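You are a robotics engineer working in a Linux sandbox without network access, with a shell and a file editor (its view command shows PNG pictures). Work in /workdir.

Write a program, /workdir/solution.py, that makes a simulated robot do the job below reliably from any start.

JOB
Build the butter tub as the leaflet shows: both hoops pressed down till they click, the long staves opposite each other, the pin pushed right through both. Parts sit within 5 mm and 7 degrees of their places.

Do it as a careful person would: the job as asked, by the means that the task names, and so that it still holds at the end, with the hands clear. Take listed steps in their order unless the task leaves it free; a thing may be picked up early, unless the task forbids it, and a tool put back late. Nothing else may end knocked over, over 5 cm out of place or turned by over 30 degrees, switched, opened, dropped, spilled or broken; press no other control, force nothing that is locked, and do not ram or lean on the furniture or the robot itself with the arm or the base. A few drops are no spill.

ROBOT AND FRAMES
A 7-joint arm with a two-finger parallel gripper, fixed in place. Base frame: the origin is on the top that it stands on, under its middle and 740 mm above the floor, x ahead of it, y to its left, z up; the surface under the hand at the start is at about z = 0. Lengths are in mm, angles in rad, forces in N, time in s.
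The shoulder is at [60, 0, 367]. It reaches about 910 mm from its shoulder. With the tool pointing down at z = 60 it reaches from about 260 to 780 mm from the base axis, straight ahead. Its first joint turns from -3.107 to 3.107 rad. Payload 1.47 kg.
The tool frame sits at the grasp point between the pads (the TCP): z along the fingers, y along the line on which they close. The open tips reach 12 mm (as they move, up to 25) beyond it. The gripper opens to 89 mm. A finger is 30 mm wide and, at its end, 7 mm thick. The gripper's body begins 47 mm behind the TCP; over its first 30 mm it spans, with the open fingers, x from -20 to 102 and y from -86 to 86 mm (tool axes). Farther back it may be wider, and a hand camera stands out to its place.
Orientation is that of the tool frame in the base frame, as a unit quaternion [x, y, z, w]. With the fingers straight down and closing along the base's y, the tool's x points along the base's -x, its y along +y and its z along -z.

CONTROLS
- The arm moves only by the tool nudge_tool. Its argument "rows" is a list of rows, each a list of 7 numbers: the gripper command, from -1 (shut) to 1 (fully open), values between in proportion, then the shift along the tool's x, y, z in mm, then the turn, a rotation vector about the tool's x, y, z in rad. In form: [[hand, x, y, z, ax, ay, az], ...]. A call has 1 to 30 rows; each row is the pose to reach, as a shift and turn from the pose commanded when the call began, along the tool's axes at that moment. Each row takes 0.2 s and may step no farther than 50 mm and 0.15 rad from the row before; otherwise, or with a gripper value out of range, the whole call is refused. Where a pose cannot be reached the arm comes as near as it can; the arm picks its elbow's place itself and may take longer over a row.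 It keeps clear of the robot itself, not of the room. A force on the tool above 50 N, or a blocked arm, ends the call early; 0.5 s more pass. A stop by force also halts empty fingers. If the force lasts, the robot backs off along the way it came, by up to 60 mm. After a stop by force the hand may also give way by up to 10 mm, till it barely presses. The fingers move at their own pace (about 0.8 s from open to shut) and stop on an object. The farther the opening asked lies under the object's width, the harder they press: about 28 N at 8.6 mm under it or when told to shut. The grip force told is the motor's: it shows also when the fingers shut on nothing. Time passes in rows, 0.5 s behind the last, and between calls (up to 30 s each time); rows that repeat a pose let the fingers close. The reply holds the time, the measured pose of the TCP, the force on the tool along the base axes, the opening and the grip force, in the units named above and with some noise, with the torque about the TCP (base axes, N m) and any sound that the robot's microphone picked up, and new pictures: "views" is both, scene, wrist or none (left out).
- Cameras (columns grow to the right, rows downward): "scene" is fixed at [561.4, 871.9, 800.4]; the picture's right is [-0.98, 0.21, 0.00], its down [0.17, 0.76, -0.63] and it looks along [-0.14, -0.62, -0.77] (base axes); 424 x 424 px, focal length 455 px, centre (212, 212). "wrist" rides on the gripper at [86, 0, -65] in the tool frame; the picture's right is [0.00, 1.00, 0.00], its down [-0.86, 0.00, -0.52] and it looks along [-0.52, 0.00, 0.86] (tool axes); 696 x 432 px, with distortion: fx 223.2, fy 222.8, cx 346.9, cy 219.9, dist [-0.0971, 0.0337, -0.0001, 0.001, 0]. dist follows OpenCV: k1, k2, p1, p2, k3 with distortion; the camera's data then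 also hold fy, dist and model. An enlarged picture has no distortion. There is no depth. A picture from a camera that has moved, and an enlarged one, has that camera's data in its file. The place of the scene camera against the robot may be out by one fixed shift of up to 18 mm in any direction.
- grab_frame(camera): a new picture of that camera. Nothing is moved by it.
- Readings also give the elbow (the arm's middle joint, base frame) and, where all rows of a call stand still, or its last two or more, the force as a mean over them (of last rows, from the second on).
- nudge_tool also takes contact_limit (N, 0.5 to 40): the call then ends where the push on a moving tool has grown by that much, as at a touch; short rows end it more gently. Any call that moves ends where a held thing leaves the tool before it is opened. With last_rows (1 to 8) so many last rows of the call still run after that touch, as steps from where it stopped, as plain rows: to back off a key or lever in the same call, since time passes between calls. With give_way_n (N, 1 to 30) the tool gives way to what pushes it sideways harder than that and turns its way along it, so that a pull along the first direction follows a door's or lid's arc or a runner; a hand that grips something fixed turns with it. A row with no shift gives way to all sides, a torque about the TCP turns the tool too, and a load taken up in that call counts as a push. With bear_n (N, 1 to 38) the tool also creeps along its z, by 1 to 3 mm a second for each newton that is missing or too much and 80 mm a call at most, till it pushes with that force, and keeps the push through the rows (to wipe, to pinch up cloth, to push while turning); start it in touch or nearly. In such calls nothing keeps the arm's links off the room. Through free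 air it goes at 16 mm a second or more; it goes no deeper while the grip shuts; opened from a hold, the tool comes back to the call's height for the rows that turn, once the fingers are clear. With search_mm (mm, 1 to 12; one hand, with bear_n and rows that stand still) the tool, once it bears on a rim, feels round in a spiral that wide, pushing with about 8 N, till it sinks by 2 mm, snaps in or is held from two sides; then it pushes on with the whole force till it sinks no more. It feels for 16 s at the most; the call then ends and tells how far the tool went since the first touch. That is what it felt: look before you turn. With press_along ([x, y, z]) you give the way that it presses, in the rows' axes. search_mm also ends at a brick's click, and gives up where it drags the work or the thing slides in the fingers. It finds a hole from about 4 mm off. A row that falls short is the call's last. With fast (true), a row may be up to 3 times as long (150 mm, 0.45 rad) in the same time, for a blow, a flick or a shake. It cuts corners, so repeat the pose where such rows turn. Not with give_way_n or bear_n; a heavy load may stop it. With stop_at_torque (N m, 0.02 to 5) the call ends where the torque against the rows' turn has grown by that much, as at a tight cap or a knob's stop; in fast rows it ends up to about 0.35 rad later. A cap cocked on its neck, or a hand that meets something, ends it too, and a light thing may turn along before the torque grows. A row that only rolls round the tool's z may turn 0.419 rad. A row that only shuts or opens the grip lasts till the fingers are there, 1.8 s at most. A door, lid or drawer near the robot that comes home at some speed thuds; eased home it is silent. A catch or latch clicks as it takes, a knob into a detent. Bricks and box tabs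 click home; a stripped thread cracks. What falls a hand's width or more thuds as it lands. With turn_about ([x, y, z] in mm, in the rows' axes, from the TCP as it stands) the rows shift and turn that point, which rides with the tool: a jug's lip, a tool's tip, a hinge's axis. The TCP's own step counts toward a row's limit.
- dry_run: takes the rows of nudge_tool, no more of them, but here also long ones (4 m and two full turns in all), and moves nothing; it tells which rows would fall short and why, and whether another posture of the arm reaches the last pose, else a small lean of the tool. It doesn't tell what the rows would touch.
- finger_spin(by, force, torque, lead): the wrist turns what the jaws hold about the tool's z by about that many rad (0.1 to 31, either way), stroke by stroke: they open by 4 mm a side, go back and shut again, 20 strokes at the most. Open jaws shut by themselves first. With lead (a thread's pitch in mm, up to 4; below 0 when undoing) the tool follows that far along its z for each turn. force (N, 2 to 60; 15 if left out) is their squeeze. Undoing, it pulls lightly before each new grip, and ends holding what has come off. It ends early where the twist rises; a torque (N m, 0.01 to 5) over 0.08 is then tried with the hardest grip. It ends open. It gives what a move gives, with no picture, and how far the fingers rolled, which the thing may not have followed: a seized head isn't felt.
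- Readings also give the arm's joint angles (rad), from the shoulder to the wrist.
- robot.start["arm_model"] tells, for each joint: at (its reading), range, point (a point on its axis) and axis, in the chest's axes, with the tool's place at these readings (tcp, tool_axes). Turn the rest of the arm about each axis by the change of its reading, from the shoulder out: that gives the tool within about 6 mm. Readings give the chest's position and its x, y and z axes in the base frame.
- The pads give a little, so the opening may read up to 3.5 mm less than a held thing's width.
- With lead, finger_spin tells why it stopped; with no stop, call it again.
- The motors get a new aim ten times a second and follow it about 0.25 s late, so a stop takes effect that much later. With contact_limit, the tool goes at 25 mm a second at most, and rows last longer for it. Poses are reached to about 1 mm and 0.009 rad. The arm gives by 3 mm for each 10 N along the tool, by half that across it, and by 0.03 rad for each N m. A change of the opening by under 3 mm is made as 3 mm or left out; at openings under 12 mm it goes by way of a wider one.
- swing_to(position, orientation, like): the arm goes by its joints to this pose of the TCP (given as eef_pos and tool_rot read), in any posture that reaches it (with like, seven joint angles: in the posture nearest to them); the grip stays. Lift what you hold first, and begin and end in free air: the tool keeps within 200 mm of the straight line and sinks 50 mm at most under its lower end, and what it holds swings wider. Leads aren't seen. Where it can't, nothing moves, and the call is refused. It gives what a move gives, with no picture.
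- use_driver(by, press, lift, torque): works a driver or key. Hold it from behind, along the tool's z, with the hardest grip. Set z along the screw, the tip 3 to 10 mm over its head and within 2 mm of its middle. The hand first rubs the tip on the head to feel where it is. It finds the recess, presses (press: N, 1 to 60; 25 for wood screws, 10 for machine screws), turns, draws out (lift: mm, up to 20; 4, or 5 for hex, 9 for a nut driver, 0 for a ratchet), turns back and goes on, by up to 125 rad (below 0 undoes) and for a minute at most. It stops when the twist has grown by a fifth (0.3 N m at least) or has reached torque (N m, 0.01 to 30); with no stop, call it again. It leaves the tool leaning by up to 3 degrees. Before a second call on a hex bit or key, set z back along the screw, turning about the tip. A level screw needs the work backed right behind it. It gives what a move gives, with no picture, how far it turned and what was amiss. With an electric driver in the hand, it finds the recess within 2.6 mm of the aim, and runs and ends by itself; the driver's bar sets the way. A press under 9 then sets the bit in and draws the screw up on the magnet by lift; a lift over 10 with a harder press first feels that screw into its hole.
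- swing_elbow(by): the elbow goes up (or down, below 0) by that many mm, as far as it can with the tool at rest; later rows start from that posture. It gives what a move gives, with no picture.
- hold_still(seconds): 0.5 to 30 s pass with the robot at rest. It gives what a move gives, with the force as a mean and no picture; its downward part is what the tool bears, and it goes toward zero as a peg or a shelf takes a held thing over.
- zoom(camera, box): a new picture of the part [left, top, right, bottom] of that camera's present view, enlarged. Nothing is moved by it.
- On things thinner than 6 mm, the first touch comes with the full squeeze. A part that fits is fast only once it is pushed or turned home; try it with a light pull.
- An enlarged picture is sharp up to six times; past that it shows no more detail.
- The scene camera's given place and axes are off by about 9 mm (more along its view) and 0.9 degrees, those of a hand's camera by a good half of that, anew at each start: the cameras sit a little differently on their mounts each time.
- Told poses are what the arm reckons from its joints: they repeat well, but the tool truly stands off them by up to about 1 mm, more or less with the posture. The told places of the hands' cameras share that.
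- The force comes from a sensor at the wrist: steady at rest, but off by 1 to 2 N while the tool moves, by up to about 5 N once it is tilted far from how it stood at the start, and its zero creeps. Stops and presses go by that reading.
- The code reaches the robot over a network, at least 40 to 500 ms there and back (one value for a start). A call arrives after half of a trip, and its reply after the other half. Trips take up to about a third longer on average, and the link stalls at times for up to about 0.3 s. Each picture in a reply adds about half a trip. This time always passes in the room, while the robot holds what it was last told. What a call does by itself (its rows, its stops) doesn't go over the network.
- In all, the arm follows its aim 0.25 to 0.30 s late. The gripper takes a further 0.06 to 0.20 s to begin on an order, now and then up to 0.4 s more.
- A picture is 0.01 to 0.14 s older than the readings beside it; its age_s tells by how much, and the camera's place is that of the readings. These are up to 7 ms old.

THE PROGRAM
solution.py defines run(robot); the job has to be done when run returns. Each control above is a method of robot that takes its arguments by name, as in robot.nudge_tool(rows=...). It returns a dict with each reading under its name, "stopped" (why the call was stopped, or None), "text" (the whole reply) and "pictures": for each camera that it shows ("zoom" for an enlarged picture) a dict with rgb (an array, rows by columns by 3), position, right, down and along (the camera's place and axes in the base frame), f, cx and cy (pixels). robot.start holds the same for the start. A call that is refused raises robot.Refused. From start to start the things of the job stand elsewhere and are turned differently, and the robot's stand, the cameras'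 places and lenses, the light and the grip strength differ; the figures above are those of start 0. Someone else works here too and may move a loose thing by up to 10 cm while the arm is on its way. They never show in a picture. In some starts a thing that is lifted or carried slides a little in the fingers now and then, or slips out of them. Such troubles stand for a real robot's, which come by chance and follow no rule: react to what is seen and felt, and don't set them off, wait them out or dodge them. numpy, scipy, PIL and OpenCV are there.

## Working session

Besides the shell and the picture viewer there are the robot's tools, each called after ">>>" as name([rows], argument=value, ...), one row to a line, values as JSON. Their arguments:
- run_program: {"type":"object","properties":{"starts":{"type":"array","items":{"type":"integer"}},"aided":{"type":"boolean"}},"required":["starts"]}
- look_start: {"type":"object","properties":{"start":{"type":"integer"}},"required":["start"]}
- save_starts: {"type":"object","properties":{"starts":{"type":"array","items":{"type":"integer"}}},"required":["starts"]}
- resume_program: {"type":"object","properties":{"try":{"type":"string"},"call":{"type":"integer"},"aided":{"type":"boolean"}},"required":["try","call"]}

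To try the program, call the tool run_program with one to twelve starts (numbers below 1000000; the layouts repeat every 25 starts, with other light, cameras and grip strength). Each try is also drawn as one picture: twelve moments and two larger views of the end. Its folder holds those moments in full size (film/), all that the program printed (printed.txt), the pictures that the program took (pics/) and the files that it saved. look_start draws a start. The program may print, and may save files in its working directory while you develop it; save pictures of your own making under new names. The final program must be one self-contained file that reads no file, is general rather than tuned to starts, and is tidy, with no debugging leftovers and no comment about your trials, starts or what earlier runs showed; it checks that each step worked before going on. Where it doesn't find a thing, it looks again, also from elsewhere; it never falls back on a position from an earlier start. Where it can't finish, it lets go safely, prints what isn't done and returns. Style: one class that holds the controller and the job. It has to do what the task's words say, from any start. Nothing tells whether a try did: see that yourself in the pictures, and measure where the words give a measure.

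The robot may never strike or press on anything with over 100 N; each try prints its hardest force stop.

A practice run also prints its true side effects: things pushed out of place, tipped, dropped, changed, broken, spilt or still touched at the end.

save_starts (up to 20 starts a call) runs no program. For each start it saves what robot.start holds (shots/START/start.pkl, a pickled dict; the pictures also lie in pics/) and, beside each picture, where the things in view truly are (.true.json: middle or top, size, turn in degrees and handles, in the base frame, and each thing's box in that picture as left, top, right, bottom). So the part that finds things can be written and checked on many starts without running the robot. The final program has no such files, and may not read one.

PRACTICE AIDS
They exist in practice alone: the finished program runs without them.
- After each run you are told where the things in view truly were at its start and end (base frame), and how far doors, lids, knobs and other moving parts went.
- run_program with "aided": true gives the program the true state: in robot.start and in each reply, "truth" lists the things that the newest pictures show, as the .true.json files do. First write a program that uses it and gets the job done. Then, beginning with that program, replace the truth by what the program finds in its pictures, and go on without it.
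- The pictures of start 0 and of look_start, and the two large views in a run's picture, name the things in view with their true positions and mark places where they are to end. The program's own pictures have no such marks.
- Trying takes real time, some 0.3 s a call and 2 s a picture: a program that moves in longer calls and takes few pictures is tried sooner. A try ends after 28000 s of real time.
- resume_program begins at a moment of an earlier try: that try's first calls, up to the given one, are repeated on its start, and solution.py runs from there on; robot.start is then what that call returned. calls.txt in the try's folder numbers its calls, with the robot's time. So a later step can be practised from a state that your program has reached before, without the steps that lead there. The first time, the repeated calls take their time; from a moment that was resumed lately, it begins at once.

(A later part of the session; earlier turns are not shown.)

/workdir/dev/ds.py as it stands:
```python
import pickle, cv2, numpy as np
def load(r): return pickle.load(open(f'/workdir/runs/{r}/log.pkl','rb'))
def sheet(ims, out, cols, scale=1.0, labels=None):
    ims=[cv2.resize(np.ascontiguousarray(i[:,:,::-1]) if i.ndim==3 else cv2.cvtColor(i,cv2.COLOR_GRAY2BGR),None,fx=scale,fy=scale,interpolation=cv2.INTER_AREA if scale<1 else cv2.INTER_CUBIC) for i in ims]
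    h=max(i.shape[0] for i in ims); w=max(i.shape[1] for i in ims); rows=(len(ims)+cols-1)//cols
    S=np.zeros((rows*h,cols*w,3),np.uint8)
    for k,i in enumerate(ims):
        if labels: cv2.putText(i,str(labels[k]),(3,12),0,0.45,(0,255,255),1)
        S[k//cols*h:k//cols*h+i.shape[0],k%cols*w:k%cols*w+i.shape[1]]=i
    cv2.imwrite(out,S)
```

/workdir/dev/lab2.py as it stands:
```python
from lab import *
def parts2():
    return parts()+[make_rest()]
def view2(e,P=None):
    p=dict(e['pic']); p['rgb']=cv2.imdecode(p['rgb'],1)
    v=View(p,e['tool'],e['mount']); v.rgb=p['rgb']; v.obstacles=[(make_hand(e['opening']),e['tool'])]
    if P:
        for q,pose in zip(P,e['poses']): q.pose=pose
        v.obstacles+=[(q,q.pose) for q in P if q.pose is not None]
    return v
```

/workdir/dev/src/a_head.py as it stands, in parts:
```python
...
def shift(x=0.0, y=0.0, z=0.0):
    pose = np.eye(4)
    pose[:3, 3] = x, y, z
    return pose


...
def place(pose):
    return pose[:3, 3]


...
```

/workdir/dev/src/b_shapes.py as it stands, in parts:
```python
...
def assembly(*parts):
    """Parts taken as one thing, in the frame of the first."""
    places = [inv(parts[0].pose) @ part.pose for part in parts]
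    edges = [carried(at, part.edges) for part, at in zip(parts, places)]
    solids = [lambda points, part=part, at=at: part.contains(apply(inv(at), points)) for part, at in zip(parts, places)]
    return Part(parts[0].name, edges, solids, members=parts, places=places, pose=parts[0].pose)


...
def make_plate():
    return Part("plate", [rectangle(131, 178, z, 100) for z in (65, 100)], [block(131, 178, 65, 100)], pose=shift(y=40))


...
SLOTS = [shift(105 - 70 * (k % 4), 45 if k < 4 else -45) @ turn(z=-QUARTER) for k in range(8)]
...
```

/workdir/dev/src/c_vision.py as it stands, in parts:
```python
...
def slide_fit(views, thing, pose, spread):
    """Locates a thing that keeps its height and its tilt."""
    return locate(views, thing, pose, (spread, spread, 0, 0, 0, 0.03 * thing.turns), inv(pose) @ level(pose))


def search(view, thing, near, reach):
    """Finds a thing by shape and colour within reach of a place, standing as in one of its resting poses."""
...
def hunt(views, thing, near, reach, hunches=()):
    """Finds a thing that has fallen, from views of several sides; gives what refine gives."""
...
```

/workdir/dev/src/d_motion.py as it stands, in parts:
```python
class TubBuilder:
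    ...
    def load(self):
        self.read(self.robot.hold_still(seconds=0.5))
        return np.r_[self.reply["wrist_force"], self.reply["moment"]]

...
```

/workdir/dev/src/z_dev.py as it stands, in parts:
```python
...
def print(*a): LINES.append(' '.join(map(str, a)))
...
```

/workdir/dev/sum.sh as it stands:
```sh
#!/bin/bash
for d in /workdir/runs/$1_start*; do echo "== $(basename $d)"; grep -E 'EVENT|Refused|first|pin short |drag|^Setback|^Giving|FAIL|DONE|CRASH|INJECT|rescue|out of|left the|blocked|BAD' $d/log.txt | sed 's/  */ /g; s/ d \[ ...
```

>>> run_program(starts=[600,601,602,603,604,605,606,607,608,609], aided=true)

```text
start 600: the program ran to its end; ended at 1245 s after 798 calls; force stops 0; side effects: none; picture: runs/074_start600/film.png
truly, at the start (base frame, mm): long stave middle [648.0, 208.0, 77.0], turned -136.0 degrees; short stave middle [585.0, 272.0, 58.0], turned -136.0 degrees; short stave middle [535.0, 223.0, 58.0], turned -136.0 degrees; short stave middle [485.0, 174.0, 58.0], turned -136.0 degrees; long stave middle [498.0, 61.0, 77.0], turned -136.0 degrees; short stave middle [435.0, 126.0, 58.0], turned -136.0 degrees; short stave middle [598.0, 159.0, 58.0], turned -136.0 degrees; short stave middle [548.0, 110.0, 58.0], turned -136.0 degrees; tub lid middle [602.0, 479.0, 17.0], turned 97.0 degrees; locking pin middle [264.0, -239.0, 22.0], turned -115.0 degrees; wide hoop middle [180.0, -138.0, 14.0], turned -134.0 degrees; tub leaflet middle [598.0, -89.0, 133.0], turned -132.0 degrees; stave stand middle [541.0, 167.0, 11.0], turned -136.0 degrees; tub bottom middle [318.0, 7.0, 15.0], turned -135.0 degrees; pin rest middle [266.0, -236.0, 12.0], turned -115.0 degrees
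truly, at the end (base frame, mm): long stave middle [361.0, 48.0, 85.0], turned 135.0 degrees; short stave middle [319.0, 66.0, 66.0], turned -180.0 degrees; short stave middle [260.0, 6.0, 66.0], turned -90.0 degrees; long stave middle [277.0, -36.0, 85.0], turned -45.0 degrees; short stave middle [277.0, 49.0, 66.0], turned -136.0 degrees; short stave middle [360.0, -36.0, 66.0], turned 45.0 degrees; short stave middle [319.0, -52.0, 66.0], turned 0.0 degrees; tub lid middle [319.0, 6.0, 127.0], turned 45.0 degrees; locking pin middle [319.0, 7.0, 131.0], turned -135.0 degrees; wide hoop middle [319.0, 7.0, 26.0], turned -104.0 degrees; narrow hoop middle [319.0, 7.0, 104.0], turned -144.0 degrees; tub bottom middle [319.0, 7.0, 15.0], turned -135.0 degrees; pin rest middle [266.0, -236.0, 12.0], turned -115.0 degrees; tub leaflet middle [598.0, -89.0, 133.0], turned -132.0 degrees
['DONE 1244.7']

start 601: the program ran to its end; ended at 1129 s after 662 calls; force stops 0; side effects: none; picture: runs/074_start601/film.png
truly, at the start (base frame, mm): long stave middle [397.0, 580.0, 77.0], turned -86.0 degrees; short stave middle [308.0, 573.0, 58.0], turned -86.0 degrees; short stave middle [312.0, 504.0, 58.0], turned -86.0 degrees; short stave middle [317.0, 434.0, 58.0], turned -86.0 degrees; long stave middle [411.0, 370.0, 77.0], turned -86.0 degrees; short stave middle [322.0, 364.0, 58.0], turned -86.0 degrees; short stave middle [402.0, 510.0, 58.0], turned -86.0 degrees; short stave middle [407.0, 440.0, 58.0], turned -86.0 degrees; tub lid middle [168.0, 701.0, 17.0], turned -1.0 degrees; locking pin middle [405.0, -37.0, 22.0], turned -77.0 degrees; wide hoop middle [272.0, 54.0, 14.0], turned -85.0 degrees; narrow hoop middle [205.0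, -139.0, 10.0], turned -61.0 degrees; stave stand middle [359.0, 472.0, 11.0], turned -86.0 degrees; tub bottom middle [270.0, 230.0, 15.0], turned -90.0 degrees
truly, at the end (base frame, mm): long stave middle [270.0, 289.0, 85.0], turned -180.0 degrees; short stave middle [228.0, 271.0, 66.0], turned -134.0 degrees; short stave middle [227.0, 188.0, 66.0], turned -46.0 degrees; short stave middle [210.0, 230.0, 66.0], turned -90.0 degrees; long stave middle [270.0, 170.0, 85.0], turned 0.0 degrees; short stave middle [312.0, 188.0, 66.0], turned 45.0 degrees; tub lid middle [270.0, 230.0, 127.0], turned -90.0 degrees; locking pin middle [270.0, 229.0, 131.0], turned -90.0 degrees; wide hoop middle [270.0, 229.0, 26.0], turned -82.0 degrees; narrow hoop middle [270.0, 229.0, 104.0], turned -30.0 degrees; tub bottom middle [270.0, 229.0, 15.0], turned -90.0 degrees; pin rest middle [405.0, -33.0, 12.0], turned -77.0 degrees; tub leaflet middle [565.0, 291.0, 133.0], turned -92.0 degrees; stave stand middle [359.0, 472.0, 11.0], turned -86.0 degrees
['DONE 1128.4']

start 602: the program ran to its end; ended at 1176 s after 716 calls; force stops 0; side effects: none; picture: runs/074_start602/film.png
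truly, at the start (base frame, mm): long stave middle [707.0, 227.0, 77.0], turned -135.0 degrees; short stave middle [643.0, 290.0, 58.0], turned -135.0 degrees; short stave middle [594.0, 241.0, 58.0], turned -135.0 degrees; short stave middle [544.0, 191.0, 58.0], turned -135.0 degrees; long stave middle [559.0, 78.0, 77.0], turned -135.0 degrees; short stave middle [495.0, 141.0, 58.0], turned -135.0 degrees; short stave middle [658.0, 177.0, 58.0], turned -135.0 degrees; short stave middle [608.0, 128.0, 58.0], turned -135.0 degrees; tub lid middle [706.0, 436.0, 17.0], turned -38.0 degrees; locking pin middle [399.0, -272.0, 22.0], turned -126.0 degrees; wide hoop middle [244.0, -140.0, 14.0], turned -131.0 degrees; narrow hoop middle [58.0, -247.0, 10.0], turned -113.0 degrees; tub bottom middle [389.0, 7.0, 15.0], turned -135.0 degrees; tub leaflet middle [686.0, -99.0, 133.0], turned -134.0 degrees; stave stand middle [601.0, 184.0, 11.0], turned -135.0 degrees; pin rest middle [401.0, -269.0, 12.0], turned -126.0 degrees
truly, at the end (base frame, mm): long stave middle [431.0, 48.0, 85.0], turned 135.0 degrees; short stave middle [331.0, 7.0, 66.0], turned -91.0 degrees; short stave middle [348.0, 48.0, 66.0], turned -135.0 degrees; long stave middle [348.0, -35.0, 85.0], turned -46.0 degrees; short stave middle [432.0, -35.0, 66.0], turned 45.0 degrees; short stave middle [389.0, -51.0, 66.0], turned 0.0 degrees; tub lid middle [390.0, 6.0, 127.0], turned -135.0 degrees; locking pin middle [387.0, 6.0, 131.0], turned -135.0 degrees; wide hoop middle [389.0, 7.0, 26.0], turned -101.0 degrees; narrow hoop middle [389.0, 7.0, 104.0], turned -83.0 degrees; tub bottom middle [389.0, 7.0, 15.0], turned -135.0 degrees; pin rest middle [402.0, -270.0, 12.0], turned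 -126.0 degrees; tub leaflet middle [686.0, -99.0, 133.0], turned -134.0 degrees
['DONE 1176.3']

start 603: the program ran to its end; ended at 1130 s after 721 calls; force stops 0; side effects: none; picture: runs/074_start603/film.png
truly, at the start (base frame, mm): long stave middle [559.0, 129.0, 77.0], turned -138.0 degrees; short stave middle [499.0, 195.0, 58.0], turned -138.0 degrees; short stave middle [447.0, 149.0, 58.0], turned -138.0 degrees; short stave middle [395.0, 102.0, 58.0], turned -138.0 degrees; long stave middle [403.0, -12.0, 77.0], turned -138.0 degrees; short stave middle [342.0, 55.0, 58.0], turned -138.0 degrees; short stave middle [507.0, 82.0, 58.0], turned -138.0 degrees; short stave middle [455.0, 35.0, 58.0], turned -138.0 degrees; tub lid middle [740.0, 252.0, 17.0], turned -28.0 degrees; locking pin middle [166.0, -378.0, 22.0], turned -135.0 degrees; wide hoop middle [135.0, -228.0, 14.0], turned -148.0 degrees; narrow hoop middle [-54.0, -325.0, 10.0], turned -125.0 degrees; stave stand middle [450.0, 92.0, 11.0], turned -138.0 degrees; tub leaflet middle [553.0, -191.0, 133.0], turned -144.0 degrees; tub bottom middle [283.0, -99.0, 15.0], turned -135.0 degrees
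truly, at the end (base frame, mm): long stave middle [326.0, -57.0, 85.0], turned 135.0 degrees; short stave middle [241.0, -57.0, 66.0], turned -134.0 degrees; short stave middle [342.0, -99.0, 66.0], turned 90.0 degrees; long stave middle [242.0, -140.0, 85.0], turned -45.0 degrees; short stave middle [224.0, -99.0, 66.0], turned -90.0 degrees; short stave middle [283.0, -158.0, 66.0], turned 0.0 degrees; short stave middle [284.0, -39.0, 66.0], turned -180.0 degrees; tub lid middle [284.0, -98.0, 127.0], turned 46.0 degrees; locking pin middle [285.0, -98.0, 131.0], turned -135.0 degrees; wide hoop middle [284.0, -99.0, 26.0], turned -119.0 degrees; narrow hoop middle [284.0, -99.0, 104.0], turned -94.0 degrees; tub bottom middle [284.0, -99.0, 15.0], turned -135.0 degrees; pin rest middle [168.0, -376.0, 12.0], turned -135.0 degrees; tub leaflet middle [553.0, -191.0, 133.0], turned -144.0 degrees; stave stand middle [450.0, 92.0, 11.0], turned -138.0 degrees
['DONE 1129.8']

start 604: the program ran to its end; ended at 1264 s after 697 calls; force stops 0; side effects: none; picture: runs/074_start604/film.png
truly, at the start (base frame, mm): long stave middle [560.0, 216.0, 77.0], turned -120.0 degrees; short stave middle [482.0, 261.0, 58.0], turned -120.0 degrees; short stave middle [447.0, 200.0, 58.0], turned -120.0 degrees; short stave middle [412.0, 139.0, 58.0], turned -120.0 degrees; long stave middle [455.0, 34.0, 77.0], turned -120.0 degrees; short stave middle [377.0, 79.0, 58.0], turned -120.0 degrees; short stave middle [525.0, 155.0, 58.0], turned -120.0 degrees; short stave middle [490.0, 94.0, 58.0], turned -120.0 degrees; tub lid middle [641.0, 364.0, 17.0], turned 6.0 degrees; locking pin middle [190.0, -381.0, 7.0], turned 49.0 degrees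; wide hoop middle [147.0, -153.0, 14.0], turned -149.0 degrees; narrow hoop middle [-43.0, -240.0, 10.0], turned -156.0 degrees; tub leaflet middle [533.0, -115.0, 133.0], turned -130.0 degrees; pin rest middle [212.0, -269.0, 12.0], turned -135.0 degrees; tub bottom middle [283.0, -28.0, 15.0], turned -135.0 degrees; juniper billet middle [241.0, -523.0, 28.0], turned -137.0 degrees
truly, at the end (base frame, mm): long stave middle [326.0, 13.0, 85.0], turned 135.0 degrees; short stave middle [241.0, 14.0, 66.0], turned -135.0 degrees; short stave middle [284.0, -87.0, 66.0], turned -1.0 degrees; long stave middle [242.0, -70.0, 85.0], turned -45.0 degrees; short stave middle [283.0, 30.0, 66.0], turned -180.0 degrees; short stave middle [224.0, -29.0, 66.0], turned -90.0 degrees; short stave middle [326.0, -71.0, 66.0], turned 45.0 degrees; tub lid middle [284.0, -28.0, 127.0], turned 45.0 degrees; locking pin middle [283.0, -28.0, 131.0], turned -135.0 degrees; wide hoop middle [283.0, -28.0, 26.0], turned -119.0 degrees; narrow hoop middle [283.0, -28.0, 104.0], turned -80.0 degrees; tub bottom middle [283.0, -28.0, 15.0], turned -135.0 degrees; pin rest middle [212.0, -269.0, 12.0], turned -135.0 degrees; tub leaflet middle [533.0, -115.0, 133.0], turned -130.0 degrees; stave stand middle [468.0, 147.0, 11.0], turned -120.0 degrees
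['DONE 1264.1']

start 605: the program ran to its end; ended at 1257 s after 667 calls; force stops 0; side effects: none; picture: runs/074_start605/film.png
truly, at the start (base frame, mm): long stave middle [502.0, 208.0, 77.0], turned -123.0 degrees; short stave middle [426.0, 257.0, 58.0], turned -123.0 degrees; short stave middle [388.0, 198.0, 58.0], turned -123.0 degrees; short stave middle [350.0, 139.0, 58.0], turned -123.0 degrees; long stave middle [388.0, 31.0, 77.0], turned -123.0 degrees; short stave middle [312.0, 80.0, 58.0], turned -123.0 degrees; short stave middle [464.0, 149.0, 58.0], turned -123.0 degrees; short stave middle [426.0, 90.0, 58.0], turned -123.0 degrees; tub lid middle [687.0, 229.0, 17.0], turned -95.0 degrees; locking pin middle [235.0, -335.0, 22.0], turned -140.0 degrees; wide hoop middle [146.0, -207.0, 14.0], turned -137.0 degrees; narrow hoop middle [-62.0, -295.0, 10.0], turned -161.0 degrees; stave stand middle [407.0, 144.0, 11.0], turned -123.0 degrees
truly, at the end (base frame, mm): long stave middle [241.0, -140.0, 85.0], turned -46.0 degrees; short stave middle [224.0, -98.0, 66.0], turned -90.0 degrees; short stave middle [282.0, -158.0, 66.0], turned 0.0 degrees; short stave middle [283.0, -40.0, 66.0], turned -180.0 degrees; long stave middle [325.0, -57.0, 85.0], turned 135.0 degrees; short stave middle [325.0, -141.0, 66.0], turned 45.0 degrees; short stave middle [242.0, -57.0, 66.0], turned -135.0 degrees; tub lid middle [284.0, -99.0, 127.0], turned -135.0 degrees; locking pin middle [282.0, -97.0, 131.0], turned -135.0 degrees; wide hoop middle [284.0, -99.0, 26.0], turned -107.0 degrees; narrow hoop middle [284.0, -99.0, 104.0], turned -128.0 degrees; tub bottom middle [284.0, -99.0, 15.0], turned -135.0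 degrees; pin rest middle [238.0, -333.0, 12.0], turned -140.0 degrees; tub leaflet middle [591.0, -196.0, 133.0], turned -134.0 degrees
['DONE 1256.8']

start 606: the program ran to its end; ended at 1539 s after 938 calls; force stops 0; side effects: none; picture: runs/074_start606/film.png
truly, at the start (base frame, mm): long stave middle [567.0, 302.0, 77.0], turned -131.0 degrees; short stave middle [499.0, 361.0, 58.0], turned -131.0 degrees; short stave middle [454.0, 308.0, 58.0], turned -131.0 degrees; short stave middle [408.0, 255.0, 58.0], turned -131.0 degrees; long stave middle [430.0, 143.0, 77.0], turned -131.0 degrees; short stave middle [362.0, 202.0, 58.0], turned -131.0 degrees; short stave middle [522.0, 249.0, 58.0], turned -131.0 degrees; short stave middle [476.0, 196.0, 58.0], turned -131.0 degrees; tub lid middle [719.0, 342.0, 17.0], turned 127.0 degrees; locking pin middle [292.0, -266.0, 22.0], turned -122.0 degrees; wide hoop middle [203.0, -141.0, 14.0], turned -113.0 degrees; narrow hoop middle [8.0, -263.0, 10.0], turned -157.0 degrees; stave stand middle [465.0, 252.0, 11.0], turned -131.0 degrees; tub bottom middle [354.0, -28.0, 15.0], turned -135.0 degrees; tub leaflet middle [636.0, -159.0, 133.0], turned -129.0 degrees
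truly, at the end (base frame, mm): long stave middle [396.0, 14.0, 85.0], turned 136.0 degrees; short stave middle [311.0, 13.0, 66.0], turned -135.0 degrees; short stave middle [353.0, 30.0, 66.0], turned -180.0 degrees; long stave middle [312.0, -70.0, 85.0], turned -45.0 degrees; short stave middle [294.0, -29.0, 66.0], turned -91.0 degrees; short stave middle [396.0, -70.0, 66.0], turned 45.0 degrees; short stave middle [355.0, -87.0, 66.0], turned 0.0 degrees; tub lid middle [354.0, -28.0, 127.0], turned 45.0 degrees; locking pin middle [354.0, -28.0, 131.0], turned -135.0 degrees; wide hoop middle [354.0, -28.0, 26.0], turned -83.0 degrees; narrow hoop middle [354.0, -28.0, 104.0], turned -127.0 degrees; tub bottom middle [354.0, -28.0, 15.0], turned -135.0 degrees; pin rest middle [294.0, -263.0, 12.0], turned -122.0 degrees; tub leaflet middle [636.0, -159.0, 133.0], turned -129.0 degrees
['DONE 1538.8']

start 607: the program did not end by itself; ended at 168 s after 80 calls; force stops 0; side effects: none; picture: runs/074_start607/film.png
truly, at the start (base frame, mm): long stave middle [655.0, 44.0, 77.0], turned -141.0 degrees; short stave middle [598.0, 114.0, 58.0], turned -141.0 degrees; short stave middle [544.0, 70.0, 58.0], turned -141.0 degrees; short stave middle [490.0, 26.0, 58.0], turned -141.0 degrees; long stave middle [492.0, -88.0, 77.0], turned -141.0 degrees; short stave middle [436.0, -19.0, 58.0], turned -141.0 degrees; short stave middle [601.0, 0.0, 58.0], turned -141.0 degrees; short stave middle [547.0, -44.0, 58.0], turned -141.0 degrees; tub lid middle [573.0, 316.0, 17.0], turned -168.0 degrees; locking pin middle [252.0, -356.0, 22.0], turned -107.0 degrees; wide hoop middle [153.0, -215.0, 14.0], turned -135.0 degrees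; narrow hoop middle [-53.0, -309.0, 10.0], turned -131.0 degrees; stave stand middle [545.0, 13.0, 11.0], turned -141.0 degrees; tub bottom middle [283.0, -99.0, 15.0], turned -135.0 degrees
truly, at the end (base frame, mm): long stave middle [655.0, 44.0, 77.0], turned -141.0 degrees; short stave middle [598.0, 114.0, 58.0], turned -141.0 degrees; short stave middle [544.0, 70.0, 58.0], turned -141.0 degrees; short stave middle [490.0, 26.0, 58.0], turned -141.0 degrees; long stave middle [492.0, -88.0, 77.0], turned -141.0 degrees; short stave middle [436.0, -19.0, 58.0], turned -141.0 degrees; short stave middle [601.0, 0.0, 58.0], turned -141.0 degrees; short stave middle [547.0, -44.0, 58.0], turned -141.0 degrees; tub lid middle [573.0, 316.0, 17.0], turned -168.0 degrees; locking pin middle [252.0, -356.0, 22.0], turned -107.0 degrees; wide hoop middle [153.0, -215.0, 14.0], turned -135.0 degrees; narrow hoop middle [-53.0, -309.0, 10.0], turned -131.0 degrees; pin rest middle [253.0, -352.0, 12.0], turned -107.0 degrees; tub bottom middle [283.0, -99.0, 15.0], turned -135.0 degrees; juniper billet middle [241.0, -594.0, 28.0], turned -137.0 degrees; tub leaflet middle [593.0, -226.0, 133.0], turned -133.0 degrees

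start 608: the program ran to its end; ended at 1018 s after 676 calls; force stops 0; side effects: none; picture: runs/074_start608/film.png
truly, at the start (base frame, mm): long stave middle [516.0, 169.0, 77.0], turned -150.0 degrees; short stave middle [471.0, 247.0, 58.0], turned -150.0 degrees; short stave middle [411.0, 212.0, 58.0], turned -150.0 degrees; short stave middle [350.0, 177.0, 58.0], turned -150.0 degrees; long stave middle [334.0, 65.0, 77.0], turned -150.0 degrees; short stave middle [289.0, 143.0, 58.0], turned -150.0 degrees; short stave middle [455.0, 134.0, 58.0], turned -150.0 degrees; short stave middle [394.0, 99.0, 58.0], turned -150.0 degrees; tub lid middle [679.0, 145.0, 17.0], turned 45.0 degrees; locking pin middle [231.0, -357.0, 22.0], turned -112.0 degrees; wide hoop middle [143.0, -235.0, 14.0], turned -130.0 degrees; narrow hoop middle [-44.0, -295.0, 10.0], turned -129.0 degrees; tub leaflet middle [522.0, -183.0, 133.0], turned -143.0 degrees; tub bottom middle [283.0, -99.0, 15.0], turned -135.0 degrees; stave stand middle [402.0, 156.0, 11.0], turned -150.0 degrees
truly, at the end (base frame, mm): long stave middle [241.0, -141.0, 85.0], turned -45.0 degrees; short stave middle [325.0, -141.0, 66.0], turned 46.0 degrees; short stave middle [283.0, -157.0, 66.0], turned 0.0 degrees; long stave middle [325.0, -57.0, 85.0], turned 135.0 degrees; short stave middle [223.0, -98.0, 66.0], turned -89.0 degrees; short stave middle [283.0, -40.0, 66.0], turned -180.0 degrees; short stave middle [240.0, -56.0, 66.0], turned -135.0 degrees; tub lid middle [283.0, -98.0, 127.0], turned -135.0 degrees; locking pin middle [283.0, -98.0, 131.0], turned -136.0 degrees; wide hoop middle [282.0, -99.0, 26.0], turned -102.0 degrees; narrow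 hoop middle [282.0, -99.0, 104.0], turned -97.0 degrees; tub bottom middle [282.0, -99.0, 15.0], turned -135.0 degrees; pin rest middle [233.0, -354.0, 12.0], turned -112.0 degrees; tub leaflet middle [522.0, -183.0, 133.0], turned -143.0 degrees
['DONE 1018.3']

start 609: the program ran to its end; ended at 664 s after 448 calls; force stops 0; side effects: none; picture: runs/074_start609/film.png
truly, at the start (base frame, mm): long stave middle [436.0, 203.0, 77.0], turned -105.0 degrees; short stave middle [349.0, 226.0, 58.0], turned -105.0 degrees; short stave middle [331.0, 158.0, 58.0], turned -105.0 degrees; short stave middle [313.0, 91.0, 58.0], turned -105.0 degrees; long stave middle [381.0, 0.0, 77.0], turned -105.0 degrees; short stave middle [294.0, 23.0, 58.0], turned -105.0 degrees; short stave middle [418.0, 135.0, 58.0], turned -105.0 degrees; short stave middle [400.0, 67.0, 58.0], turned -105.0 degrees; tub lid middle [142.0, 386.0, 17.0], turned -10.0 degrees; locking pin middle [485.0, -459.0, 7.0], turned 112.0 degrees; wide hoop middle [200.0, -365.0, 14.0], turned -102.0 degrees; narrow hoop middle [217.0, -562.0, 10.0], turned -87.0 degrees; tub leaflet middle [579.0, -100.0, 133.0], turned -90.0 degrees; tub bottom middle [270.0, -170.0, 15.0], turned -90.0 degrees; pin rest middle [390.0, -390.0, 12.0], turned -90.0 degrees; stave stand middle [365.0, 113.0, 11.0], turned -105.0 degrees
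truly, at the end (base frame, mm): long stave middle [270.0, -230.0, 85.0], turned 0.0 degrees; short stave middle [330.0, -170.0, 66.0], turned 90.0 degrees; short stave middle [312.0, -128.0, 66.0], turned 135.0 degrees; short stave middle [312.0, -212.0, 66.0], turned 45.0 degrees; long stave middle [269.0, -110.0, 85.0], turned -179.0 degrees; short stave middle [294.0, 23.0, 58.0], turned -105.0 degrees; short stave middle [418.0, 135.0, 58.0], turned -105.0 degrees; short stave middle [273.0, -389.0, 50.0], turned 106.0 degrees; tub lid middle [142.0, 386.0, 17.0], turned -10.0 degrees; locking pin middle [390.0, -394.0, 22.0], turned -90.0 degrees; wide hoop middle [271.0, -170.0, 26.0], turned -73.0 degrees; narrow hoop middle [217.0, -562.0, 10.0], turned -87.0 degrees; tub leaflet middle [579.0, -100.0, 133.0], turned -90.0 degrees; pin rest middle [390.0, -390.0, 12.0], turned -90.0 degrees; tub bottom middle [271.0, -170.0, 15.0], turned -90.0 degrees
['FAILED set the staves']
```

```bash
cd /workdir; ls -la runs/074_start607; cat runs/074_start607/printed.txt | tail; tail -5 runs/074_start607/calls.txt; free -g; nproc; ls -ld --time-style=full-iso runs/07*; dev/sum.sh 074 100 2>/dev/null | cut -c1-700
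```

```text
total 1420
drwxr-xr-x   4 agent agent    4096 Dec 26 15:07 .
drwxr-xr-x 155 agent agent    4096 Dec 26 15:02 ..
-rw-r--r--   1 agent agent    1535 Jan  1  1970 calls.txt
drwxr-xr-x   2 agent agent    4096 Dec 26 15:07 film
-rw-r--r--   1 agent agent 1338211 Jan  1  1970 film.png
drwxr-xr-x   2 agent agent    4096 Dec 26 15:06 pics
-rw-r--r--   1 agent agent       0 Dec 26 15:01 printed.txt
-rw-r--r--   1 agent agent   90180 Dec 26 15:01 solution.py
76 162.4 s zoom
77 164.9 s nudge_tool
78 165.0 s zoom
79 167.5 s nudge_tool
80 167.5 s zoom
               total        used        free      shared  buff/cache   available
Mem:               3           0           3           0           0           3
Swap:              0           0           0
2
drwxr-xr-x 4 agent agent 4096 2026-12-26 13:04:29.042222669 +0000 runs/070_start538
drwxr-xr-x 4 agent agent 4096 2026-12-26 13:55:11.470350994 +0000 runs/071_start535
drwxr-xr-x 4 agent agent 4096 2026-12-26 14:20:34.798415245 +0000 runs/072_start535
drwxr-xr-x 4 agent agent 4096 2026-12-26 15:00:09.582515409 +0000 runs/073_start533
drwxr-xr-x 4 agent agent 4096 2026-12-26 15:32:14.074596581 +0000 runs/074_start600
drwxr-xr-x 4 agent agent 4096 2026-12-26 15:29:11.274588871 +0000 runs/074_start601
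drwxr-xr-x 4 agent agent 4096 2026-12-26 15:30:45.090592828 +0000 runs/074_start602
drwxr-xr-x 4 agent agent 4096 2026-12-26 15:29:27.222589544 +0000 runs/074_start603
drwxr-xr-x 4 agent agent 4096 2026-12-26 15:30:54.422593222 +0000 runs/074_start604
drwxr-xr-x 4 agent agent 4096 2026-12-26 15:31:27.006594596 +0000 runs/074_start605
drwxr-xr-x 4 agent agent 4096 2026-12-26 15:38:07.274611479 +0000 runs/074_start606
drwxr-xr-x 4 agent agent 4096 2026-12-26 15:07:14.494533332 +0000 runs/074_start607
drwxr-xr-x 4 agent agent 4096 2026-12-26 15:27:41.462585083 +0000 runs/074_start608
drwxr-xr-x 4 agent agent 4096 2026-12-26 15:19:03.214563224 +0000 runs/074_start609
== 074_start600
EVENT slide locking pin [ 1.6 0.3 -0.6] 0.0|EVENT slide short stave [-0.9 -0.2 6. ] -0.0|EVENT slide short stave [1.6 0.2 1.8] -1.0| [83 t625] first 2.26 [-0.3, 0.0, 1.0]|EVENT slide short stave [-0.7 0.1 2.8] 1.0| [85 t629] inspect short stave 0.75 err [-0.1 1.8 2.9] tilt 0/0 BAD| [88 t669] hold short stave 0.52 0.19 0.52 err [-2.8 16.9 10.5] tilt 30/12 BAD|EVENT slide short stave [15.2 -1.4 3.1] -30.0| [89 t677] hold short stave 0.41 0.41 0.45 err [-1.7 17.1 10.7] tilt 0/18 BAD|Setback: the stave met something on the way down|EVENT slide short stave [-3.6 0.6 17. ] 19.0| [116 t877] hold short stave 0.72 0.72 0.78 err [-0.3 -1.3 3.2] tilt 1/2 BAD| [118 t891] first 2.86 [1.1, 0.7, -0.4]|EVEN
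== 074_start601
EVENT slide wide hoop [ 0.6 -0. 6.5] -0.0|EVENT slide long stave [-0.5 -0.1 12.9] -0.0| [134 t1014] drag [ -3. -29.8 -0. ] [0.7, 3.6, 6.6]|EVENT slide tub lid [ 0. -0. 5.] -0.0| [147 t1123] pin short -0.76 [0.5, -0.1, -0.6]|DONE 1128.4|
== 074_start602
 [140 t1022] drag [-81.9 -60.9 -0. ] [2.4, 2.3, 5.8]| [141 t1024] still tub lid 0.11 err [ 8.9 -7.9 -0. ] tilt 0/0 BAD| [159 t1172] pin short -0.31 [0.2, -0.1, -0.4]|DONE 1176.3|
== 074_start603
 !! stopped in row 4: the held thing left the tool [558.9 128.2 245.5] [-0.2 0.9 0.9 1.2 2.4 -1.3 -0|Setback: the long stave slipped out|EVENT slide short stave [ 0.1 -1.3 6.6] -0.0|EVENT slide short stave [ 2.3 -0.5 6. ] -3.0|EVENT slide locking pin [ 1.6 -0.6 3. ] -6.0| [145 t1026] drag [-44. -18.2 -0. ] [2.1, 1.7, 6.0]| [147 t1038] track tub lid 0.69 err [-2.7 -2. -0. ] tilt 0/0 BAD| [158 t1125] pin short -0.26 [-1.0, 0.1, 1.5]|DONE 1129.8|
== 074_start604
EVENT slide locking pin [-0.9 0.2 1.3] 4.0| [58 t443] first 1.66 [-0.3, 0.2, 0.9]|EVENT slide locking pin [ 0.7 -0. 2. ] -3.0| [151 t1259] pin short 0.2 [-0.2, -0.2, -0.1]| [152 t1262] inspect locking pin 0.61 err [ 2.1 -0.1 2.2] tilt 1/22 BAD|DONE 1264.1|
== 074_start605
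 [142 t1251] pin short 0.11 [-1.1, 0.3, 0.9]|DONE 1256.8|
== 074_start606
EVENT slide long stave [-0.5 0.9 14.9] -1.0| [70 t478] hold long stave 0.62 0.62 0.65 err [-2.9 1.7 0.7] tilt 0/0 BAD| [77 t524] hold short stave 0.49 0.23 0.49 err [-2.4 14.2 6.6] tilt 29/14 BAD|EVENT slide short stave [15.4 -0.1 11.2] -29.0|EVENT slide short stave [-4.5 -1.6 12.1] 15.0| !! stopped in row 5: the held thing left the tool [388.4 155.6 279.4] [ 0.3 -0.3 0.1 2.5 0.1 0.9 0.|Setback: the short stave slipped out| [109 t735] first 2.01 [0.7, 0.4, 0.4]| [112 t746] rescue [1. 0.] [13.5 0. 55. ] 64.42 upright 0.0|Setback: the fingers did not get down to the short stave| [122 t799] rescue [1. 0.] [13.5 0. 25. ] 64.42 upright 0.0| [133 t869] rescue [17.3 72.8] [16.9 0. 61.5] 64.42 uprig
== 074_start607

== 074_start608
 [35 t186] track wide hoop 0.54 err [-3.3 1.6 -0. ] tilt 0/0 BAD|EVENT slide long stave [ 0.5 -0.1 4. ] -0.0|EVENT slide short stave [ 0.5 -0.3 3.8] -1.0|EVENT slide short stave [-1.9 -1.9 13.3] -0.0|EVENT slide narrow hoop [0.5 1.8 3.7] -1.0| [142 t1014] pin short 0.25 [0.2, -1.0, 0.8]|DONE 1018.3|
== 074_start609
EVENT slide locking pin [ 2.7 -0.3 -0.9] -0.0| [90 t600] hold short stave 0.41 0.18 0.41 err [ 1.5 11. 7.3] tilt 11/10 BAD|EVENT slide short stave [ 0.9 -0.9 4.7] -11.0| [91 t608] hold short stave 0.38 0.38 0.39 err [ 1.5 11.2 7.4] tilt 0/1 BAD|Setback: the short stave does not lie in the hand as it should| [92 t610] hold short stave 0.48 0.39 0.48 err [-2.8 -4.2 9.4] tilt 15/10 BAD|EVENT slide short stave [20.2 0.7 2.4] -4.0| [93 t619] hold short stave 0.54 0.54 0.54 err [-2.6 -4.8 8.4] tilt 1/5 BAD| !! out of reach, : row 23 (row 23: joint 5, 6 at its end (1 is at the shoulder); short by 5.0 mm an|Setback: row 1 steps farther than a row can; nothing moved| !! out of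 reach, : row 1 (row 1: 
```

```bash
cd /workdir; grep -n 'rescue' runs/074_start609/log.txt | head -2; tail -62 runs/074_start609/log.txt | cut -c1-200 | grep -v review | head -50
```

```text
  [75 t497] track short stave d [-0. -0.  0.] [0. 0. 0.] 0.76 err [ 0.1 -0.2 -0. ] tilt 0/0
  [76 t508] hold short stave d [-0.2 -0.1  0.2] [-0.1  0.2  0.2] 0.67 0.67 0.67 err [-0.4 -0.1 -0. ] tilt 0/0
  [77 t518] hold short stave d [-0.2 -0.2 -1. ] [-0.5  0.1 -0.1] 0.55 0.55 0.61 err [-0.2  0.6  1. ] tilt 1/1
  [78 t524] tub [-0.2 -0.2] 0.66
  [79 t524] hold short stave d [-0.3 -0.3 -0.5] [-0.3  0.2 -0.1] 0.7 0.7 0.72 err [-0.1  0.1  1. ] tilt 0/0
  [79 t530] stave proud 0.94 [0.4, 0.2, 0.7]
  [80 t533] inspect short stave d [-0.2  0.8  2.8] [ 0.  -0.   0.1] 0.66 err [-0.6  0.8  2.8] tilt 0/0
  [80 t533] choose 9.78 -1
  [81 t545] stand share 0.72
  [81 t545] track short stave d [-0.  -0.2  0. ] [ 0.  0. -0.] 0.81 err [ 0.5 -0.7 -0. ] tilt 0/0
  [82 t546] stand share 0.67
  [82 t546] track short stave d [-0.  -0.2  0. ] [0.  0.  0.1] 0.76 err [ 0.1 -0.7 -0. ] tilt 0/0
  [83 t555] hold short stave d [-0.2 -0.2  0.2] [-0.1  0.2  0.2] 0.69 0.69 0.7 err [ 0.2  0.1 -0.2] tilt 0/0
  [84 t562] hold short stave d [-0.   0.2 -0.1] [-0.   0.   0.2] 0.71 0.71 0.71 err [ 0.3 -0.7  0.2] tilt 0/0
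  [85 t568] tub [0.3 0.1] 0.59
  [86 t568] hold short stave d [-0.1 -0.1 -0. ] [-0.   0.1  0. ] 0.73 0.73 0.73 err [ 0.2 -0.4 -0.3] tilt 0/0
  [86 t577] stave proud 0.0 [-0.4, 0.2, 0.6]
  [87 t580] inspect short stave d [ 0.4 -0.2  0.1] [-0.2  0.3  0.3] 0.71 err [ 0.5 -0.1  0.1] tilt 0/0
  [87 t580] choose 41.95 -1
  [88 t587] stand share 0.74
  [88 t587] track short stave d [-0.   0.2  0. ] [ 0.   0.  -0.1] 0.8 err [ 0.7 -0.3 -0. ] tilt 0/0
  [89 t589] stand share 0.71
  [89 t589] track short stave d [-0.   0.1  0. ] [ 0.   0.  -0.1] 0.72 err [ 0.8  0.3 -0. ] tilt 0/0
  [90 t600] hold short stave d [ 1.6 17.1 -2.9] [11.  -1.1  7.6] 0.41 0.18 0.41 err [ 1.5 11.   7.3] tilt 11/10 BAD
EVENT slide short stave [ 0.9 -0.9  4.7] -11.0
  [91 t608] hold short stave d [-0.4 -0.2 -0.1] [-0.1  0.2  0. ] 0.38 0.38 0.39 err [ 1.5 11.2  7.4] tilt 0/1 BAD
Setback: the short stave does not lie in the hand as it should
RECOVER at [  2.3 -73.  280.1]
  [92 t610] hold short stave d [ -5.5 -12.5   1.8] [ 4.4  1.3 -3. ] 0.48 0.39 0.48 err [-2.8 -4.2  9.4] tilt 15/10 BAD
EVENT slide short stave [20.2  0.7  2.4] -4.0
  [92 t610] spot [220.   0.] 0.9 442.97
  [93 t619] hold short stave d [ 0.2  0.3 -0.1] [ 0.2 -0.1  0.1] 0.54 0.54 0.54 err [-2.6 -4.8  8.4] tilt 1/5 BAD
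   !! out of reach, : row 23 (row 23: joint 5, 6 at its end (1 is at the shoulder); short by 5.0 mm and 0.052 rad) [ 410.6 -257.6  330.9] [-0.6  0.7 -0.   1.1 -3.1 -1.7  1.2] 88.8
Setback: row 1 steps farther than a row can; nothing moved
RECOVER at [ 87.7 140.6 330.9]
   !! out of reach, : row 1 (row 1: joint 5, 6 at its end (1 is at the shoulder); short by 24.0 mm and 0.0 rad) [ 410.4 -257.2  331.5] [-0.6  0.7 -0.   1.1 -3.1 -1.7  1.2] 88.8
   !! out of reach, : row 1 (row 1: joint 5, 6 at its end (1 is at the shoulder); short by 9.0 mm and 0.105 rad) [ 411.5 -256.2  331.3] [-0.6  0.7 -0.   1.1 -3.1 -1.7  1.2] 88.8
Setback: row 1 steps farther than a row can; nothing moved
RECOVER at [ 86.3 141.5 331.3]
   !! out of reach, : row 1 (row 1: joint 5, 6 at its end (1 is at the shoulder); short by 24.0 mm and 0.0 rad) [ 411.4 -256.2  331.3] [-0.6  0.7 -0.   1.1 -3.1 -1.7  1.2] 88.8
   !! out of reach, : row 1 (row 1: joint 5, 6 at its end (1 is at the shoulder); short by 9.0 mm and 0.105 rad) [ 411.4 -256.2  331.3] [-0.6  0.7 -0.   1.1 -3.1 -1.7  1.2] 88.8
Setback: row 1 steps farther than a row can; nothing moved
RECOVER at [ 86.3 141.4 331.3]
   !! out of reach, : row 1 (row 1: joint 5, 6 at its end (1 is at the shoulder); short by 24.0 mm and 0.0 rad) [ 411.3 -256.2  332.5] [-0.6  0.7 -0.   1.1 -3.1 -1.7  1.2] 88.8
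   !! out of reach, : row 1 (row 1: joint 5, 6 at its end (1 is at the shoulder); short by 9.0 mm and 0.105 rad) [ 412.3 -255.6  333.3] [-0.6  0.7 -0.   1.1 -3.1 -1.7  1.2] 88.8
Setback: row 1 steps farther than a row can; nothing moved
RECOVER at [ 85.7 142.3 333.3]
   !! out of reach, : row 1 (row 1: joint 5, 6 at its end (1 is at the shoulder); short by 24.0 mm and 0.0 rad) [ 412.2 -255.6  333.1] [-0.6  0.7 -0.   1.1 -3.1 -1.7  1.2] 88.8
   !! out of reach, : row 1 (row 1: joint 5, 6 at its end (1 is at the shoulder); short by 9.0 mm and 0.105 rad) [ 412.3 -255.5  333.1] [-0.6  0.7 -0.   1.1 -3.1 -1.7  1.2] 88.8
Setback: row 1 steps farther than a row can; nothing moved
```

```bash
cd /workdir; head -20 dev/lab.py; cat > dev/u1.py <<'E'
from lab2 import *
import tracemalloc,resource
print('base',resource.getrusage(0).ru_maxrss//1024)
L=pickle.load(open('/workdir/runs/073_start533/log.pkl','rb'))['log']
print('log',resource.getrusage(0).ru_maxrss//1024)
P=parts2()
tracemalloc.start()
def pk(n): print(n,[x//2**20 for x in tracemalloc.get_traced_memory()]); tracemalloc.reset_peak()
vs=[view2(e,P) for e in L[7:10]]; print([v.size for v in vs],[e['kind'] for e in L[7:10]]); pk('views')
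for v in vs: v.obstacles.insert(1,(make_plate(),np.eye(4)))
th=[p for p in P if p.pose is None][0]
t0=time.time();print(hunt(vs,th,place(L[7]['tool']),250)[1],time.time()-t0); pk('hunt')
t0=time.time();print(search(vs[0],P[5],place(L[7]['tool']),450)[1],time.time()-t0); pk('search')
P[2].pose=np.eye(4)
for s,sl in zip(P[7:15],SLOTS): s.pose=sl@shift(1,0,8)
st=assembly(P[2],*P[7:15])
t0=time.time();print(search(vs[0],st,place(L[7]['tool']),450)[1],time.time()-t0); pk('search stand')
t0=time.time();slide_fit(vs,st,L[7]['poses'][2],3);print(time.time()-t0); pk('slide_fit')
print('rss',resource.getrusage(0).ru_maxrss//1024)
E
cd dev; python u1.py
```

```text
from ds import *
import glob,time
np.set_printoptions(precision=2,suppress=True,linewidth=170)
for f in ('a_head','b_shapes','c_vision'): exec(compile(open(f'/workdir/dev/src/{f}.py').read(),f,'exec'))
def told_mount(d):
    p=d['start']['pictures']['wrist']; T=np.eye(4); T[:3]=np.c_[p['right'],p['down'],p['along'],p['position']]
    tool=shift(*d['start']['eef_pos']); tool[:3,:3]=Rotation.from_quat(d['start']['tool_rot']).as_matrix()
    M=inv(tool)@T; M[:3,:3]=Rotation.from_matrix(M[:3,:3]).as_matrix(); return M
def flat(p):
    if 'dist' not in p: return p
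    K=np.array([[p['f'],0,p['cx']-.5],[0,p['fy'],p['cy']-.5],[0,0,1]]); N=K.copy(); N[0,0]=N[1,1]=f=205
    return dict(p,rgb=cv2.undistort(p['rgb'],K,np.array(p['dist']),None,N),f=f)
def edgepic(v,rgb):
    im=(rgb*0.7).astype(np.uint8); q=v.pixels.astype(int); im[q[:,1],q[:,0]]=(255,255,255); return im
def start_mount(d):
    p=d['start']['pictures']['wrist']; R=np.c_[p['right'],p['down'],p['along']]
    return shift(*R.T@(np.array(p['position'])-d['start']['eef_pos']))
def parts():
    return [make_frame(),make_bottom(),make_stand(),make_hoop("wide hoop",68.5,72.2,28),make_hoop("narrow hoop",65.0,68.4,19),make_lid(),make_pin(),*[make_stave(138 if k in (0,3) else 100) for k in range(8)]]
def view_of(e,mount,P=None):
base 91
log 153
[array([696, 434]), array([696, 434]), array([696, 434])] ['look_around', 'look_around', 'look_around']
views [50, 82]
0.6888127474740395 10.146157503128052
hunt [50, 398]
0.11251781770591625 1.0618548393249512
search [50, 181]
0.0649149738363229 2.2645113468170166
search stand [50, 181]
0.5483860969543457
slide_fit [50, 68]
rss 563
```

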